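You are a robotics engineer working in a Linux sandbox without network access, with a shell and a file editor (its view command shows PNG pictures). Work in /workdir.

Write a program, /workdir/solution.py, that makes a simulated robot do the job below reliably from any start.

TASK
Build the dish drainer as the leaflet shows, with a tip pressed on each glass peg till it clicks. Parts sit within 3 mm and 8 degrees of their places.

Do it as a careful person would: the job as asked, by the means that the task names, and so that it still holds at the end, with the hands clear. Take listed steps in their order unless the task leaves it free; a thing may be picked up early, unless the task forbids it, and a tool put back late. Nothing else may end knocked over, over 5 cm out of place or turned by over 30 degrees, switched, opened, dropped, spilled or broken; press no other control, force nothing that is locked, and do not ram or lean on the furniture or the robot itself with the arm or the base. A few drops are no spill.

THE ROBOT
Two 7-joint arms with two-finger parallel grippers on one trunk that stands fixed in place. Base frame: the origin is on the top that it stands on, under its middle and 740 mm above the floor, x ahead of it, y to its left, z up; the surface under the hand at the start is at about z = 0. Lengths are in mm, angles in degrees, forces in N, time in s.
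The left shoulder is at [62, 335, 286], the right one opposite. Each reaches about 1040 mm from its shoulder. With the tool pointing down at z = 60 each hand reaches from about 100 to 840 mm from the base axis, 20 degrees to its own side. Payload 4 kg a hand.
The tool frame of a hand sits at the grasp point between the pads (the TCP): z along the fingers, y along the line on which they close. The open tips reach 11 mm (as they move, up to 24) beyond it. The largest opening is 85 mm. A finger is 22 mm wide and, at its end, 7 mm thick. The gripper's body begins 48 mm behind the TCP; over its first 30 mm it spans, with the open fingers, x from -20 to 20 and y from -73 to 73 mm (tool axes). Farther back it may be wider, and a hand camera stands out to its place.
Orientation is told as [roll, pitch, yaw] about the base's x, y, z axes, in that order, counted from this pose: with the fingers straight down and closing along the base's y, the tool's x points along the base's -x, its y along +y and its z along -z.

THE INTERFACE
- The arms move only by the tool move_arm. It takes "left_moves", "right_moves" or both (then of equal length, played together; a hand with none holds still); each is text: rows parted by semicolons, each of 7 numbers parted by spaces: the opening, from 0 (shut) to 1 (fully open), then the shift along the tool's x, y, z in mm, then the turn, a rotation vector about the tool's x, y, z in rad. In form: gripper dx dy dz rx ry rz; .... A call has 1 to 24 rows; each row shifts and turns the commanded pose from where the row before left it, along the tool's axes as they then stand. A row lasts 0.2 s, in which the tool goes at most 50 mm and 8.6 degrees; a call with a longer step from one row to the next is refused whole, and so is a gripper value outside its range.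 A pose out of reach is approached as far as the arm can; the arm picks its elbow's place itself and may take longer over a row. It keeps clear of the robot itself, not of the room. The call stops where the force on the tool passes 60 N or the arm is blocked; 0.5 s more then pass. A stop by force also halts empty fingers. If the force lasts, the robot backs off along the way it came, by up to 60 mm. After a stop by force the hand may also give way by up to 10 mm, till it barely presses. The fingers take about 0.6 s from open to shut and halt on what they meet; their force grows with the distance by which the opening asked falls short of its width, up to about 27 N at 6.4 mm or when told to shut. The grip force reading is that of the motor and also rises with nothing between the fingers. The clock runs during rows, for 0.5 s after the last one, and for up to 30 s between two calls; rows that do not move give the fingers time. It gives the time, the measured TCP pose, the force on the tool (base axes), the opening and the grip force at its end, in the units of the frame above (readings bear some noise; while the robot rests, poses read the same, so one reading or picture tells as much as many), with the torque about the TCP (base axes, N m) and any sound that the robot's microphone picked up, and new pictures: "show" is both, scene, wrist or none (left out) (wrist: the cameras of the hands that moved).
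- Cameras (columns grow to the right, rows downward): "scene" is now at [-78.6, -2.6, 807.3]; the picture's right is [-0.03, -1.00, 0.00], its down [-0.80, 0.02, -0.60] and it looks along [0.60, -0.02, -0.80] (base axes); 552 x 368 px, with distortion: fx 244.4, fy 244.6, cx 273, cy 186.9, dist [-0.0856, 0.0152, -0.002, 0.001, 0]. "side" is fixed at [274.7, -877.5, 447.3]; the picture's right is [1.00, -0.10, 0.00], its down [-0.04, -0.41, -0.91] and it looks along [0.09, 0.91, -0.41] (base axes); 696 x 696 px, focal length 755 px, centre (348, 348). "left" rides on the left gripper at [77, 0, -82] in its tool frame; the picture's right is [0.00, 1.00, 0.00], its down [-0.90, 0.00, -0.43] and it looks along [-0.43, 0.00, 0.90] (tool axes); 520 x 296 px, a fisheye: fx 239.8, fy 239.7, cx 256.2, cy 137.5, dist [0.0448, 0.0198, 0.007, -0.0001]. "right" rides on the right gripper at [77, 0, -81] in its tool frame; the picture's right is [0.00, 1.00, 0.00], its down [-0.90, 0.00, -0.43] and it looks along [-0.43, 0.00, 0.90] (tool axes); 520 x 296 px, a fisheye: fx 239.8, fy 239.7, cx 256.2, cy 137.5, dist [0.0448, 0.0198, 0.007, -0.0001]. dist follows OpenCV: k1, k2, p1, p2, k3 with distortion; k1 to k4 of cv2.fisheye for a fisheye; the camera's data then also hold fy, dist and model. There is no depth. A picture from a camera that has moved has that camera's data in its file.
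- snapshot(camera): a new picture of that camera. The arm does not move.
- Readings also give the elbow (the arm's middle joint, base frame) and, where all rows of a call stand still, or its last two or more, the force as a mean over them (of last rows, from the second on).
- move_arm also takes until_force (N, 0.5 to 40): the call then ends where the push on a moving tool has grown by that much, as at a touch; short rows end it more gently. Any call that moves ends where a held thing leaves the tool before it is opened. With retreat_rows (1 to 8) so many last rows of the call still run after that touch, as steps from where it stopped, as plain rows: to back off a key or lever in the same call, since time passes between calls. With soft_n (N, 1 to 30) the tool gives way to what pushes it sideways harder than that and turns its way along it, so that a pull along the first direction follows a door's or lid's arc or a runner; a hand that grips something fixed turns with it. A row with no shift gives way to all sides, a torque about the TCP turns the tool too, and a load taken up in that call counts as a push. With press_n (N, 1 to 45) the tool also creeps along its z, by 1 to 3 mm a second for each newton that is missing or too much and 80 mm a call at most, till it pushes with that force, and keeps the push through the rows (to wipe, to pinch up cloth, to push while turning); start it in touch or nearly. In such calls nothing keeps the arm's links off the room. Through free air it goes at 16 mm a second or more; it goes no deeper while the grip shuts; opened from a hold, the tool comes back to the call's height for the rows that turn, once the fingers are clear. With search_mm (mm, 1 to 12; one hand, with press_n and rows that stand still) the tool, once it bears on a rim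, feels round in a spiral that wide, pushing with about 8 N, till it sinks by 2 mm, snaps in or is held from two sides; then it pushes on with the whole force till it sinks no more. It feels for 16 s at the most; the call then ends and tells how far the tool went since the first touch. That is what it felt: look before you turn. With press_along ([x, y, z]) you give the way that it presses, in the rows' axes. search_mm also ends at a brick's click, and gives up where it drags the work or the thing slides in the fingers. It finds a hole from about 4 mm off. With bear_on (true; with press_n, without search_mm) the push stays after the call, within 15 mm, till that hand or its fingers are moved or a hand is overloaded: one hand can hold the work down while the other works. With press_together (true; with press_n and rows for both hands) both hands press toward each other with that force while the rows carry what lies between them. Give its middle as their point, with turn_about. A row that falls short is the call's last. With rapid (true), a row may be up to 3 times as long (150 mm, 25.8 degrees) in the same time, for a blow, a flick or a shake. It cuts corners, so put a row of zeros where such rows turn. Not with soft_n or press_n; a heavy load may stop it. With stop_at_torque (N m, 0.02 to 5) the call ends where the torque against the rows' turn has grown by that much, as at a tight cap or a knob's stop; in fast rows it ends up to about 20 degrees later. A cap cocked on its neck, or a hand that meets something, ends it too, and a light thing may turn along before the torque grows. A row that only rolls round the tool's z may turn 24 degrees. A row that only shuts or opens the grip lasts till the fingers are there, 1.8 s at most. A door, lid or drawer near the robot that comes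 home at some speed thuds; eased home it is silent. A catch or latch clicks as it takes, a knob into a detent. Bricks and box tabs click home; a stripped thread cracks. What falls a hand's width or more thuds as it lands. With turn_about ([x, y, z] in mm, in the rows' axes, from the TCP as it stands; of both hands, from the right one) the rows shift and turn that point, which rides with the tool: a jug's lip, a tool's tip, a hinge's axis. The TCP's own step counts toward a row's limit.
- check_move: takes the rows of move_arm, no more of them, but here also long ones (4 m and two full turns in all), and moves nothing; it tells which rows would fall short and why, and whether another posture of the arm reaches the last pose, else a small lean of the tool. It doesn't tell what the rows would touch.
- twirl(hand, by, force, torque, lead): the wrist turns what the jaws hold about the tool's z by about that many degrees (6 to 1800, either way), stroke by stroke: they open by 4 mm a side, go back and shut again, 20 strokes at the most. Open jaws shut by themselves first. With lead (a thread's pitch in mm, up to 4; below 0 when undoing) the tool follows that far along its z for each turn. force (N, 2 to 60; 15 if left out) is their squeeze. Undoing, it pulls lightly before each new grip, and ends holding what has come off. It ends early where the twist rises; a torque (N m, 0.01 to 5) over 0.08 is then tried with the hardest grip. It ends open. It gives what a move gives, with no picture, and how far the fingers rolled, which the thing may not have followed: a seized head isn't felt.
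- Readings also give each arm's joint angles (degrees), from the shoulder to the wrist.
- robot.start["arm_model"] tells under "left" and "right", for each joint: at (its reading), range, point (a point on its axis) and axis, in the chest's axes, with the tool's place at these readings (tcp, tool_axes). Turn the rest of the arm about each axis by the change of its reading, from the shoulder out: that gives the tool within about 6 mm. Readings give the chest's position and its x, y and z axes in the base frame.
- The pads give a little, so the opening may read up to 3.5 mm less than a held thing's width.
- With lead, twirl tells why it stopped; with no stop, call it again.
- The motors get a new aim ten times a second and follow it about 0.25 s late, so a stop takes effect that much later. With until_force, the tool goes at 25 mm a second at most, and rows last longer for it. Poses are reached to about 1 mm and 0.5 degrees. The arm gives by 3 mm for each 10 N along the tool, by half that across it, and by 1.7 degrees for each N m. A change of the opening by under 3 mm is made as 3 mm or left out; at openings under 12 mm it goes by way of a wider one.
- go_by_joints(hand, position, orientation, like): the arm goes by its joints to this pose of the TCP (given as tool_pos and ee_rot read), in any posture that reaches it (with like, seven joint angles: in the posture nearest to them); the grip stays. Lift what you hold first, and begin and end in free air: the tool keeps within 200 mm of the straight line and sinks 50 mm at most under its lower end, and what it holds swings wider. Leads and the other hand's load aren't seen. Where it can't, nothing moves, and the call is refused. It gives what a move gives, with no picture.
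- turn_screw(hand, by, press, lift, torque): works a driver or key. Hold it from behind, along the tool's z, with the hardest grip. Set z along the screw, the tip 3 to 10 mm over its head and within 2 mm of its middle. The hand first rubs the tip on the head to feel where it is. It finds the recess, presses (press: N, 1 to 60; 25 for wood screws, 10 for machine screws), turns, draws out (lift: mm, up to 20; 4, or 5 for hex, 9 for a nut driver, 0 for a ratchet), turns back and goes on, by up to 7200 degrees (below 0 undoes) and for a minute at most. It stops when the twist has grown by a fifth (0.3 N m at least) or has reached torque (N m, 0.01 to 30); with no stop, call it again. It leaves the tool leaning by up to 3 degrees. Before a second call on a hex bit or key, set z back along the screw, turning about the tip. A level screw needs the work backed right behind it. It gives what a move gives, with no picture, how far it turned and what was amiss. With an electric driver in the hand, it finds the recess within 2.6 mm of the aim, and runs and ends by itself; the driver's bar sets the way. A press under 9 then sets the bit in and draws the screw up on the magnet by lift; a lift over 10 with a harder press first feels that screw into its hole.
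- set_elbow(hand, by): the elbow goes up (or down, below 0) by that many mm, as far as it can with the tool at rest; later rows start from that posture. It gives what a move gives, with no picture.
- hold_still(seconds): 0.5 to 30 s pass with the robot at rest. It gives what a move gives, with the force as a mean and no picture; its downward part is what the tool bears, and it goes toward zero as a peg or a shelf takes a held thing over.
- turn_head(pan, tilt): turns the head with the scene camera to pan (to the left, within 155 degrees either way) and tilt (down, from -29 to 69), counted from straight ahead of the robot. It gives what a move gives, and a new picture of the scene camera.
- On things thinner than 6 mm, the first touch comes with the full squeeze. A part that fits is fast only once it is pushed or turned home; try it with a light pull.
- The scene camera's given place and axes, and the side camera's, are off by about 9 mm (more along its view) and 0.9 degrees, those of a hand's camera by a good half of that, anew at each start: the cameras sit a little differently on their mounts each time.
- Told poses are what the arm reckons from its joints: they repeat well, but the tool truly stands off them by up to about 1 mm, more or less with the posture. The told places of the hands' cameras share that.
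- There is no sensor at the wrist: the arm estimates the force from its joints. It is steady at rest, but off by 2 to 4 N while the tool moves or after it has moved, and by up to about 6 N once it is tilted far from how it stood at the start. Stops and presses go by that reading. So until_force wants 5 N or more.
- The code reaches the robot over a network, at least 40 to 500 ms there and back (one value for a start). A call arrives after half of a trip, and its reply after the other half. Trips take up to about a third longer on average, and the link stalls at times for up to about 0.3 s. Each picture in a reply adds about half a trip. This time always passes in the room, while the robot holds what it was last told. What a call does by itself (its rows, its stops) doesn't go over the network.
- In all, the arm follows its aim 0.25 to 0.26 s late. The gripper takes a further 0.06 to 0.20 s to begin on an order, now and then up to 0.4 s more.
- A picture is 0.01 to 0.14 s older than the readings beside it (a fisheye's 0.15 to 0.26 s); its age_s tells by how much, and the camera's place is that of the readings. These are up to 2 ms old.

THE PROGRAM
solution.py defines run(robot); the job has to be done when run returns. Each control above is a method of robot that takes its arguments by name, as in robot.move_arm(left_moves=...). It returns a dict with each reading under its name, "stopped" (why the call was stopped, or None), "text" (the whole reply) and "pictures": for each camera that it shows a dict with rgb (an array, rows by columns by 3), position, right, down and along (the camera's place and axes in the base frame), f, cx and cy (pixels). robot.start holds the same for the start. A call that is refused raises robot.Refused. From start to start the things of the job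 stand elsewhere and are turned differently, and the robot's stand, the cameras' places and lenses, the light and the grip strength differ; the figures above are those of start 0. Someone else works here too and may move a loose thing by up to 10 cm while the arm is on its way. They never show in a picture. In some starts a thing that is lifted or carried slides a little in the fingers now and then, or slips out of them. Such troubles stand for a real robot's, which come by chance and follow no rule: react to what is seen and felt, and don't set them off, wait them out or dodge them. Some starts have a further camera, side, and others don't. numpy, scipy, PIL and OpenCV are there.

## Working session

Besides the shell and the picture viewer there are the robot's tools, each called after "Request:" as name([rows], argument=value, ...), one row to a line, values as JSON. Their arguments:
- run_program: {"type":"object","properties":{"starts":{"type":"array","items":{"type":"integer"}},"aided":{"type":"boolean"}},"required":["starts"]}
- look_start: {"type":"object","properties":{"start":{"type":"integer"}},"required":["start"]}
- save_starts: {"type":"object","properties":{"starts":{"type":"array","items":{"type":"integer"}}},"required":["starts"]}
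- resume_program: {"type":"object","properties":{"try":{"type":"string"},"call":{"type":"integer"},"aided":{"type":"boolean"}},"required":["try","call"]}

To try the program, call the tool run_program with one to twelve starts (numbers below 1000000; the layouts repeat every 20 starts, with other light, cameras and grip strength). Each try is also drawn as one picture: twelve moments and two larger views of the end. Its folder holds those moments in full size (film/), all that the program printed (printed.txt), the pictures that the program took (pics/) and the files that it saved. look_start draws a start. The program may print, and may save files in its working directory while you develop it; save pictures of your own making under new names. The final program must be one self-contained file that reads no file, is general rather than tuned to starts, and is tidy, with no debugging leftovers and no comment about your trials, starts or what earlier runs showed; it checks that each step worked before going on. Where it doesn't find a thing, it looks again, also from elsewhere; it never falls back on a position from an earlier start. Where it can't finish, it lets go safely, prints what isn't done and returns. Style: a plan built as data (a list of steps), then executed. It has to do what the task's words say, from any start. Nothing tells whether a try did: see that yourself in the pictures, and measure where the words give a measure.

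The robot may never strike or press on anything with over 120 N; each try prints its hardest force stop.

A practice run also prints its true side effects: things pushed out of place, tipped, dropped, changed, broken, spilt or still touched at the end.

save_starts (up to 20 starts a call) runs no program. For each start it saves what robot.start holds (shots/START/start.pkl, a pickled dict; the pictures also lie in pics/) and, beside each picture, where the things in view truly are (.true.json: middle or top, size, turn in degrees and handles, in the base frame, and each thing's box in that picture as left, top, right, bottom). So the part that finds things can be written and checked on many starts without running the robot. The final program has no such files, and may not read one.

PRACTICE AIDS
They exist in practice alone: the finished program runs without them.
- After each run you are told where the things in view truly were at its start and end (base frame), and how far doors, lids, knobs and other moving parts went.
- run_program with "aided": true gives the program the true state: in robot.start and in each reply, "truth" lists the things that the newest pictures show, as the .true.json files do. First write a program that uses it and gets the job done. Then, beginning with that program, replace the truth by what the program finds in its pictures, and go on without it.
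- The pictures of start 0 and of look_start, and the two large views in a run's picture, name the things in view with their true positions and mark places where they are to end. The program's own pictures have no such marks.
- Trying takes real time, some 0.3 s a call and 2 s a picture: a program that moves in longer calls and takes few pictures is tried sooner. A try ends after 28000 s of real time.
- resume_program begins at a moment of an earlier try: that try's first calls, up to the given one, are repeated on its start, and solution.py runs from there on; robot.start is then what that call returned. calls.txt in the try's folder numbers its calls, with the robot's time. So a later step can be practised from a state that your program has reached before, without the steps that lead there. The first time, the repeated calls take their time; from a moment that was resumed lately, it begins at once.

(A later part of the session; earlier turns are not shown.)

View /workdir/v/m.png

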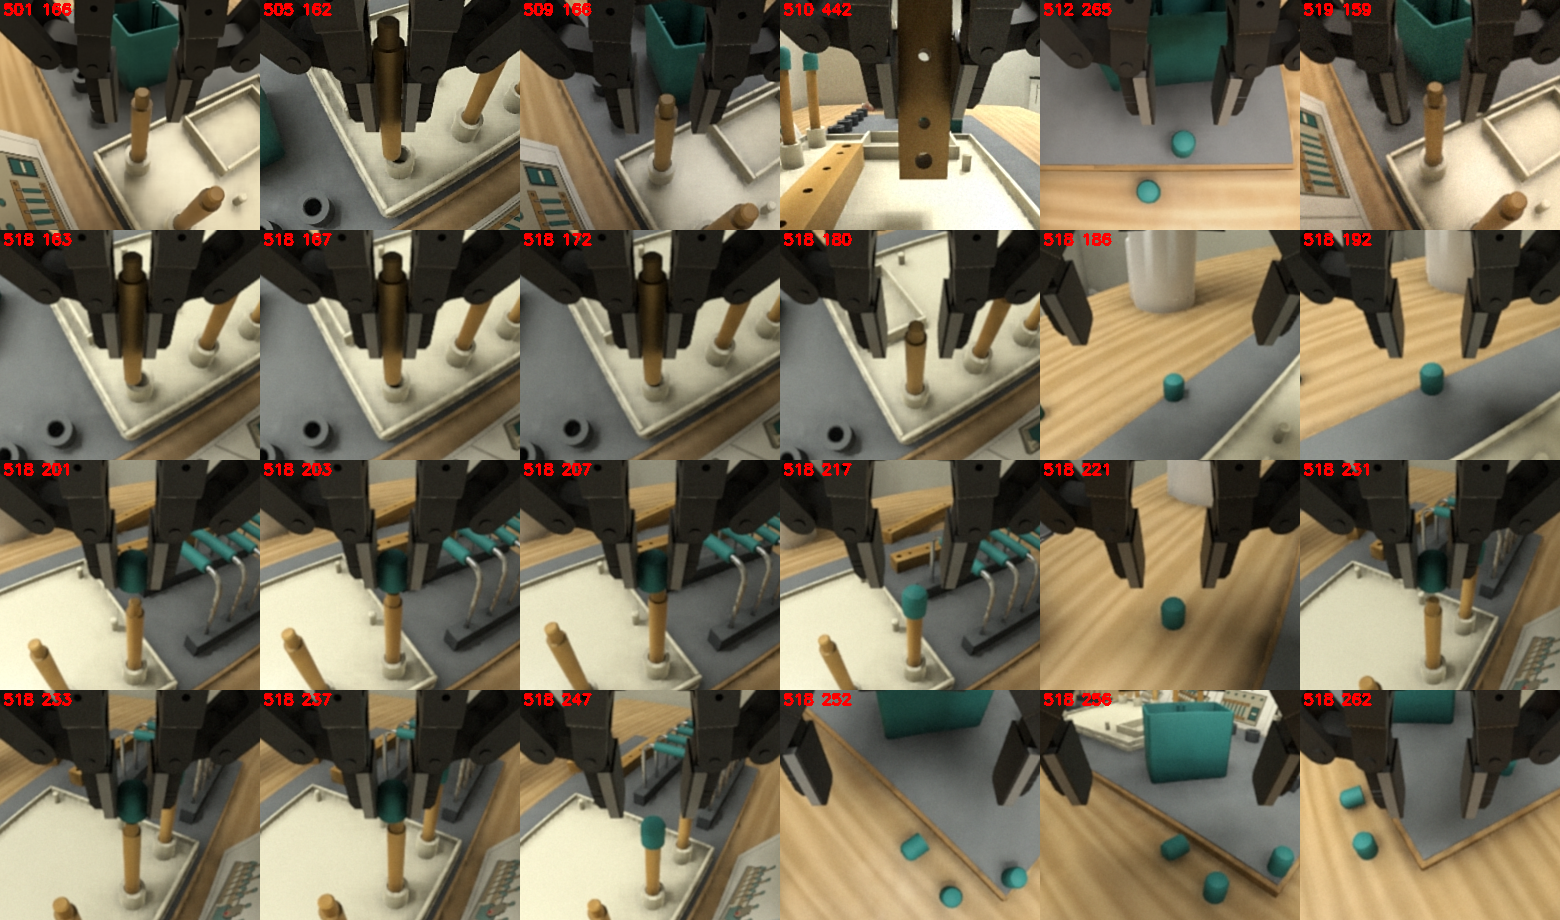

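```bash
cd /workdir && cat t53.py; cat src/z_dev.py | head -105; ls exp; for r in runs/022_*; do echo "== $r"; sed -n '/===== pot/,/===== divider/p' $r/log.txt | grep -E "mv |align|misfit|gauge" | cut -c1-150 | sed 's/^\[[^]]*\] *//' | tail -n +3 | head -14; done 2>/dev/null | head -90
```

```text
from dev import *
import re
for run in sys.argv[1:]:
    R=Run(run); L=open(R.run+'/log.txt').read().split('\n'); steps=[(int(re.search(r' c(\d+) ',l).group(1)),l.split('===== ')[1]) for l in L if '=====' in l]; last=None; out=[]
    for i in range(8,R.n):
        d=R.raw(i); st=[s for c,s in steps if c<d['call']]; st=st[-1] if st else ''
        if not d['load']: continue
        E=d['error'][d['cam']]; K=d['kit']; D=inverse(K)@inverse(E)@K; s=six(D)
        if st!=last: out.append([st,d['cam'][0],s[[0,1,5]].round(1),None])
        out[-1][3]=s[[0,1,5]].round(1); last=st
    print(run,' '.join(f"{a}{b}{e}" for a,b,c,e in out))


# ======== development hooks
import pickle as _pk, time as _tm, os as _os
np.set_printoptions(suppress=True, linewidth=200, precision=2)
cv2.setNumThreads(1)
_LOG = dict(slot=None, views=[], n=0, t0=_tm.time(), rig=None, scene=None)
def six(T): v=twist_of(T); return np.r_[v[:3],np.degrees(v[3:])].round(2)
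def desc(p):
    T=p.T; return f"{p.kind.name.split()[-1]}{p.middle.round(1).tolist()} tilt{np.degrees(np.arccos(T[2,2].clip(-1,1))):.0f} yaw{np.degrees(np.arctan2(T[1,1],T[0,1]))-90:.0f} d{p.seen_from:.0f} L{p.lead:.2f}"
def say(*a):
    r=_LOG['rig']; print(f"[{r.reading['time']:.0f}s c{_LOG['n']} r{_tm.time()-_LOG['t0']:.0f} p{_tm.process_time():.0f}]",*a,file=open('log.txt','a'))
def _wrap(cls,name):
    def deco(f):
        old=getattr(cls,name)
        setattr(cls,name,lambda *a,**k: f(old,*a,**k))
    return deco
@_wrap(Rig,'__init__')
def _(old,s,robot): old(s,robot); _LOG['rig']=s; _pk.dump({k:v for k,v in robot.start.items() if k!='pictures'},open('start.pkl','wb'))
@_wrap(Scene,'__init__')
def _(old,s,rig): old(s,rig); _LOG['scene']=s
@_wrap(Rig,'call')
def _(old,s,c,**k):
    old(s,c,**k); _LOG['n']+=1
    with open('replies.txt','a') as f: f.write(f"--- {_LOG['n']} {c} { {a:(b if len(str(b))<60 else str(b)[:60]+'..') for a,b in k.items()} }\n{s.reading['text']}\n")
    r=s.reading; extra=[l for l in r['text'].split('\n') if l and not l.startswith(('left joints allow','right joints allow','left_','right_','time','chest','head pan','truth','picture'))]
    for arm in s.arms:
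        sl=_LOG['slot']
        if sl and arm.load and c=='move_arm' and f'{arm.name}_moves' in k and 'show' not in k:
            P=arm.T@arm.load.T; G=_LOG['scene'].goal(sl); d=six(inverse(G)@sl.kind.nearest(P,G))
            say('    mv',len(k[f'{arm.name}_moves'].split(';')),{a:b for a,b in k.items() if 'moves' not in a},'foot',d.round(1),'F',np.round(arm.read('contact_force'),1),'w',arm.opening,*[e.split('; the commanded')[0].replace('the force on the tool changed by as much as was asked','F')[:170] for e in extra]); return
    if r['stopped'] or any('sound' in e for e in extra): say('    !',c,*[e[:170] for e in extra])
def _pstate(p): return dict(kind=p.kind.name,chain=[(f.T.copy(),f.expected.copy(),f.spread.copy()) for f in p.chain],seen=p.seen_from,standing=p.standing,slot=p.slot.name if p.slot else None,home=p.home,lead=p.lead,inspected=p.inspected,fast=p.fast)
@_wrap(Arm,'look')
def _(old,s):
    v=old(s); sc=_LOG['scene']; r=s.rig.reading; i=len(_LOG['views']); v.number=i; _LOG['views'].append(1)
    _os.makedirs('views',exist_ok=True)
    _pk.dump(dict(cam=s.name,pic=r['pictures'].get(s.name),reading={k:x for k,x in r.items() if k!='pictures'},error={a.name:a.error for a in s.rig.arms},mount=s.mount.T.copy(),mount0=s.mount.expected,mounts={a.name:a.mount and a.mount.T.copy() for a in s.rig.arms},asked={a.name:a.asked for a in s.rig.arms},held=s.held_width,
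        kit=sc.kit.T.copy(),parts=[_pstate(p) for p in sc.parts],load=_pstate(s.load) if s.load else None,grasp=tuple(s.job.grasp) if s.job else None,clutter=sc.clutter,call=_LOG['n']),open(f'views/{i}.pkl','wb'))
    return v
@_wrap(Scene,'update')
def _(old,s,view,*a,**k):
    before=list(s.parts); t=_tm.time(); r=old(s,view,*a,**k)
    gone=[p for p in before if p not in s.parts]; new=[p for p in s.parts if p not in before]
    if gone or new or a: say(f"  view {getattr(view,'number','-')} ({_tm.time()-t:.1f}s)",*['-'+desc(p)+';' for p in gone],*['+'+desc(p)+';' for p in new])
    return r
@_wrap(Lookout,'fit_camera')
def _(old,s,arm,views,first):
    r=old(s,arm,views,first); say('camera',arm.name,r,six(inverse(arm.mount.expected)@arm.mount.T),'kit',six(s.scene.kit.T),'err',six(arm.error)); return r
@_wrap(Lookout,'search')
def _(old,s,*a,**k):
    r=old(s,*a,**k); say('search done; missing',[k.name for k in s.scene.missing()]); return r
@_wrap(Chooser,'job')
def _(old,s,part,goals,depth,*a,**k):
    t=_tm.time(); j=old(s,part,goals,depth,*a,**k)
    f=lambda T:f"tilt{np.degrees(np.arccos(-T[2,2].clip(-1,1))):.0f} cam{np.degrees(np.arctan2(T[1,0],T[0,0])):.0f}"
    say(f'job {_tm.time()-t:.1f}s',desc(part),j and f"{j.pick.arm.name} g{[g is j.grasp for g in part.kind.grasps].index(True)} cost{j.cost:.2f} pick {f(j.pick.path[1][0])} place {f(j.place.path[1][0])}"); return j
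@_wrap(Handler,'take')
def _(old,s,job):
    old(s,job); a=job.pick.arm; say('  taken w',a.held_width,'load',six(job.grasp.T@a.load.T).round(1))
@_wrap(Handler,'align')
def _(old,s,arm,*a,**k):
    e0=arm.T; l0=arm.load.T; r=old(s,arm,*a,**k); L=arm.load; m=carry(arm.T@L.T,L.kind.middle)
    tr=[np.array(t['centre'])-m for t in s.rig.reading.get('truth') or [] if t['name']==L.kind.name]; tr=[d for d in tr if np.linalg.norm(d)<25]
    say('  align',len(_LOG['views'])-1,'load',six(arm.load.T@inverse(l0)).round(1),'tool',six(inverse(e0)@arm.T)[:3].round(1),f'ok {r:.2f}',*[f'TRUE{(d@arm.T[:3,:3]).round(1)}' for d in tr]); return r
@_wrap(Handler,'gauge')
def _(old,s,arm,slot):
    l0=arm.load.T; r=old(s,arm,slot); say('  gauge',six(arm.load.T@inverse(l0))[:3].round(1)); return r
@_wrap(Scene,'forget')
def _(old,s,part): say('  FORGET',desc(part)); return old(s,part)
@_wrap(Rig,'head_view')
def _(old,s,*a):
    v=old(s,*a); _os.makedirs('views',exist_ok=True); _pk.dump(dict(pic=s.reading['pictures']['scene'],reading={k:x for k,x in s.reading.items() if k!='pictures'}),open(f"views/head{_LOG['n']}.pk",'wb')); return v
@_wrap(Handler,'insert')
def _(old,s,job,slot):
    _LOG['slot']=slot
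    try: return old(s,job,slot)
    finally: _LOG['slot']=None
@_wrap(Handler,'press_home')
def _(old,s,part): say('  PRESS_HOME'); return old(s,part)
@_wrap(Handler,'set_down')
def _(old,s,place): say('  SET_DOWN',place.path[1][0][:3,3].round()); return old(s,place)
@_wrap(Scene,'misfit')
def _(old,s,part,views):
    r=old(s,part,views); say('  misfit',part.slot.name,[v.number for v in views],r and np.round(r,1),r and round(agreement(s.refine(part,views,(2,)),1.2),2)); return r
@_wrap(Builder,'review')
def _(old,s): say('===== REVIEW'); return old(s)
class _TimeUp(BaseException): pass
@_wrap(Builder,'advance')
def _(old,s,slot):
    if s.rig.reading['time']>_LOG.get('limit',2200): raise _TimeUp()
    return old(s,slot)
_START=int(_os.getcwd().split('start')[-1]) if 'start' in _os.getcwd() else -1
_run=run
def run(robot):
    try: _run(robot)
    except _TimeUp: print('TIME UP')
    except Exception:
        import traceback; say(traceback.format_exc()); raise
@_wrap(Builder,'carry_out')
def _(old,s,slot): say('=====',slot.name); return old(s,slot)
_print=print
def print(*a,**k):
    if 'file' in k: return _print(*a,**k)
    say('PRINT',*a); _print(*a,**k)
div.py
drop.py
e1.py
e2.py
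e3.py
e4.py
e5.py
e6.py
e7.py
e8.py
e9.py
flat.py
lib0.py
noise.py
part1.py
res.py
== runs/022_start304
align 106 load [-0.1  0.1 -0.6  0.2  0.1  0.1] tool [-0.2  0.  -0.4] ok 0.75
mv 5 {'until_force': 7} foot [-0.9 -0.6 20.1  0.2 -0.1  0. ] F [ 0.6 -1.8  0.5] w 56.0
align 107 load [ 0. -0. -0.  0.  0. -0.] tool [ 0.2 -0.3 -0.4] ok 0.74
mv 2 {} foot [ 3.5  1.9 23.6  5.8 -4.3 -0.1] F [-1.9 -0.7  1. ] w 56.0
mv 6 {'until_force': 7} foot [ 2.3  3.  16.4  6.4 -3.8 -0.1] F [ 2.1 -1.8  1.1] w 56.0
mv 13 {} foot [ 0.1 -0.4 10.2  0.2 -0.4 -0.1] F [2.9 0.9 1.9] w 56.0
mv 5 {'until_force': 7} foot [-0.2 -0.5  6.8 -0.1 -0.1 -0.1] F [4.3 2.1 4.9] w 56.0
mv 9 {'until_force': 9} foot [ 0.  -0.2  0.5 -0.3 -0.3 -0.1] F [ 2.7 -0.2  1. ] w 56.0 stopped in row 9 (left hand): F
mv 1 {} foot [ 0.  -0.2  0.5 -0.2 -0.3 -0.1] F [ 2.7 -0.1  1.3] w 56.0
misfit pot [108] [0.1 0.7] 0.84
== runs/022_start305
align 127 load [ 0.6  0.2 -0.7  0.3  0.3 -0.2] tool [-0.2 -0.5 -0.1] ok 0.81
mv 4 {'until_force': 7} foot [ 0.6 -0.  20.   0.  -0.3  0. ] F [-1.8 -0.6  0.5] w 55.9
align 128 load [ 0.2 -0.   0.1  0.5  0.6  0.1] tool [ 0.5 -0.1 -0.4] ok 0.82
mv 2 {} foot [ 2.8  3.2 24.   6.1 -3.9 -0.4] F [ 0.1  1.6 -0.9] w 55.9
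mv 6 {'until_force': 7} foot [ 2.7  3.4 15.2  6.1 -3.8 -0.4] F [-1.8  0.4  1. ] w 55.9
mv 13 {} foot [ 0.9 -0.1 10.1  0.3 -0.4 -0.1] F [0.2 0.5 0.7] w 55.9
mv 5 {'until_force': 7} foot [ 0.9 -0.2  6.6 -0.1 -0.2  0. ] F [3.6 2.1 2.7] w 55.9
mv 8 {'until_force': 9} foot [ 0.5 -0.1 -0.   0.2 -0.8 -0.1] F [-1.7 -0.7  0.9] w 55.9 stopped in row 8 (left hand): F
mv 1 {} foot [ 0.5 -0.1 -0.   0.2 -0.8 -0.1] F [-2.  -1.2  1.1] w 55.9
misfit pot [129] [0.3 0.5] 0.91
== runs/022_start306
align 121 load [-0.2  0.1 -0.1  0.2 -0.1  0.3] tool [-0.7  0.4  0.3] ok 0.74
mv 4 {'until_force': 7} foot [-0.1 -0.1 20.5 -0.1 -0.  -0.3] F [-2.3 -0.4 -0.9] w 55.9
align 122 load [ 0.1 -0.  -0.1  0.1  0.1  0. ] tool [ 0.  -0.1 -0.1] ok 0.73
mv 2 {} foot [ 2.6  2.1 23.2  6.  -4.1  0.1] F [-2.6  1.1 -0.3] w 55.9
mv 5 {'until_force': 7} foot [ 2.4  2.5 15.6  6.  -4.  -0.4] F [-2.6  2.7 -0.2] w 55.9
mv 13 {} foot [-0.8 -0.4 10.1  0.3 -0.2 -0.2] F [ 2.7  3.5 -0.2] w 55.9
mv 5 {'until_force': 7} foot [-0.6 -0.1  6.8  0.1  0.2  0. ] F [1.8 3.5 2.5] w 55.9
mv 9 {'until_force': 9} foot [-0.7 -0.2 -0.1  0.   0.1 -0.1] F [-0.8  0.8 -0.6] w 55.9 stopped in row 9 (left hand): F
mv 1 {} foot [-0.8 -0.2 -0.1  0.   0.1 -0.1] F [-0.9  0.6 -0.1] w 55.9
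misfit pot [123] [-0.2  0.7] 0.86
== runs/022_start307
align 107 load [ 0.  -0.1  0.2  0.1  1.  -0.3] tool [ 0.6  0.7 -1.2] ok 0.96
mv 4 {'until_force': 7} foot [-0.1  0.1 20.2 -0.1  0.  -0.1] F [ 1.9 -2.9 -1. ] w 55.9
align 108 load [ 0.  -0.  -0.   0.  -0.1  0.1] tool [ 0.1  0.4 -0.2] ok 0.97
mv 2 {} foot [ 3.8  2.  23.4  6.2 -4.1  0. ] F [ 1.2 -1.1 -0.3] w 55.9
mv 5 {'until_force': 7} foot [ 2.4  3.2 15.7  6.1 -4.  -0. ] F [ 3.4 -2.1 -0.3] w 55.9
mv 13 {} foot [-1.3 -0.7  9.8  0.  -0.1 -0. ] F [ 3.2  0.6 -1.9] w 55.9
mv 5 {'until_force': 7} foot [-1.2 -0.7  6.4 -0.1  0.  -0.1] F [ 2.9 -0.7 -1.1] w 55.9
mv 8 {'until_force': 9} foot [-0.7 -0.7 -0.6 -0.4  0.6  0. ] F [ 2.6 -1.2  0.1] w 55.9 stopped in row 8 (left hand): F
mv 1 {} foot [-0.7 -0.7  0.1 -0.2  0.1 -0. ] F [ 2.2 -1.6  0.3] w 55.9
misfit pot [109] [-0.4  0. ] 0.99
== runs/022_start309
align 113 load [-0.2  0.  -0.4 -0.1 -0.1  0. ] tool [-0.3 -0.3 -0.6] ok 0.80
mv 4 {'until_force': 7} foot [-0.1  0.7 19.9  0.1 -0.   0.2] F [ 0.1  0.9 -1.5] w 56.0
align 114 load [ 0.1  0.  -0.1 -0.1  0.1 -0. ] tool [-0.   0.  -0.4] ok 0.80
mv 2 {} foot [ 2.   2.5 23.3  6.2 -3.9 -0.1] F [ 0.6 -0.7 -2.3] w 56.0
mv 5 {'until_force': 7} foot [ 2.3  2.6 15.6  6.1 -3.9 -0.1] F [-0.2  0.2 -1.2] w 56.0
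mv 13 {} foot [ 0.  -0.8 10.  -0.  -0.5 -0. ] F [ 2.8  1.4 -0.3] w 56.0
mv 5 {'until_force': 7} foot [-0.4 -0.9  7.  -0.2 -0.2 -0. ] F [3.7 2.1 0.2] w 56.0
mv 9 {'until_force': 9} foot [-0.2 -0.6  0.4 -0.  -0.2 -0.1] F [ 2.4 -0.4  0.6] w 56.0 stopped in row 8 (left hand): F
mv 1 {} foot [-0.2 -0.6  0.4 -0.  -0.2 -0.1] F [ 2.4 -0.5  0.5] w 56.0
misfit pot [115] [0.3 0.4] 0.88
== runs/022_start311
align 109 load [ 0.2  0.1 -0.5  0.3 -0.  -0.4] tool [0.2 0.7 0.3] ok 0.82
mv 4 {'until_force': 7} foot [ 1.2  0.6 19.3 -0.1 -0.   0.3] F [-1.9 -0.2 -1.7] w 56.0
align 110 load [ 0.  0. -0.  0. -0. -0.] tool [ 0.6 -0.5 -0.8] ok 0.81
mv 2 {} foot [ 2.5  2.1 22.9  5.8 -3.7  0.3] F [-1.5 -0.2 -2.3] w 56.0
mv 5 {'until_force': 7} foot [ 2.   3.1 15.7  6.2 -3.8 -0.2] F [-1.5  0.3 -0.6] w 56.0
mv 13 {} foot [-0.8 -0.9 10.1  0.1 -0.6 -0.3] F [-1.4  2.3 -0.1] w 56.0
mv 5 {'until_force': 7} foot [-0.8 -0.7  5.2 -0.1  0.1  0.1] F [ 0.7  1.  -0.4] w 56.0
mv 8 {'until_force': 9} foot [-0.9 -0.8  1.1 -0.2  0.2  0.1] F [-0.8  1.6  0.3] w 56.0 stopped in row 8 (left hand): F
mv 1 {} foot [-0.9 -0.8  1.3 -0.1  0.4  0. ] F [-1.   0.8  0.3] w 56.0
misfit pot [111] [-0.   0.7] 0.91
== runs/022_start312
align 115 load [-0.   0.1 -0.8  0.1 -0.   0. ] tool [ 0.4 -0.4 -0.4] ok 0.77
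mv 5 {'until_force': 7} foot [ 0.4 -0.1 19.9  0.   0.3  0.1] F [-1.1 -0.6  2.1] w 56.0
align 116 load [ 0.2 -0.  -0.2 -0.   0.2 -0. ] tool [ 0.4  0.  -0.4] ok 0.73
mv 2 {} foot [ 2.9  2.7 23.2  6.1 -4.1 -0.1] F [ 0.  -1.6 -0.8] w 56.0
mv 5 {'until_force': 7} foot [ 3.2  2.1 15.7  6.1 -4.  -0.2] F [-0.4 -0.7  0.5] w 56.0
mv 13 {} foot [-1.6 -1.7 10.   0.1  0.  -0.4] F [ 0.2 -1.7  0.3] w 56.0
mv 5 {'until_force': 7} foot [-1.3 -1.2  5.1  0.1  0.1  0.1] F [-0.7  0.4  0.6] w 56.0
mv 8 {'until_force': 9} foot [-0.9 -1.3  1.1 -0.2  0.   0. ] F [-0.2  0.1  2.8] w 56.0 stopped in row 6 (right hand): F
mv 1 {} foot [-0.9 -1.3  1.1 -0.2  0.   0. ] F [ 0.  -0.3  2.4] w 56.0
misfit pot [117] [0.2 0.4] 0.9
== runs/022_start315
align 107 load [-0.2  0.1 -0.2  0.2  0.1 -0. ] tool [-0.5 -0.  -0.6] ok 0.80
mv 4 {'until_force': 7} foot [ 0.  -0.4 19.8 -0.2  0.  -0.1] F [-1.   0.3  0.9] w 56.1
align 108 load [-0. -0.  0.  0.  0.  0.] tool [ 0.1  0.  -0.6] ok 0.80
mv 2 {} foot [ 3.3  2.5 23.   6.2 -4.2 -0.1] F [-1.9 -0.2  1.2] w 56.1
mv 5 {'until_force': 7} foot [ 2.7  2.3 15.3  5.9 -4.  -0.3] F [-1.6 -0.3 -0.3] w 56.1
mv 13 {} foot [-1.5 -0.9 10.   0.2 -0.2  0. ] F [1.1 1.9 1.4] w 56.1
mv 5 {'until_force': 7} foot [-1.5 -0.6  5.2  0.1  0.   0.2] F [0.7 0.8 1.3] w 56.1
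mv 8 {'until_force': 9} foot [-0.8 -0.9  0.6 -0.2 -0.1  0. ] F [-1.   1.7  1.7] w 56.1 stopped in row 8 (left hand): F
mv 1 {} foot [-0.9 -0.9  0.8 -0.2  0.2  0.2] F [-0.1  0.5  1. ] w 56.1
misfit pot [109] [0.6 0.5] 0.9
== runs/022_start316
align 102 load [-0.1  0.  -0.7  0.3  0.1  0.3] tool [-0.2 -0.2 -0.5] ok 0.70
```

```bash
cd /workdir && cmp solution.py bak/final_b.py && echo "identical to tested build" && python3 -m py_compile solution.py && echo compiles && wc -l solution.py && grep -nE "open\(|pickle|truth|np\.load|imread|imwrite|np\.save" solution.py | head -20
```

```text
identical to tested build
compiles
2328 solution.py
```

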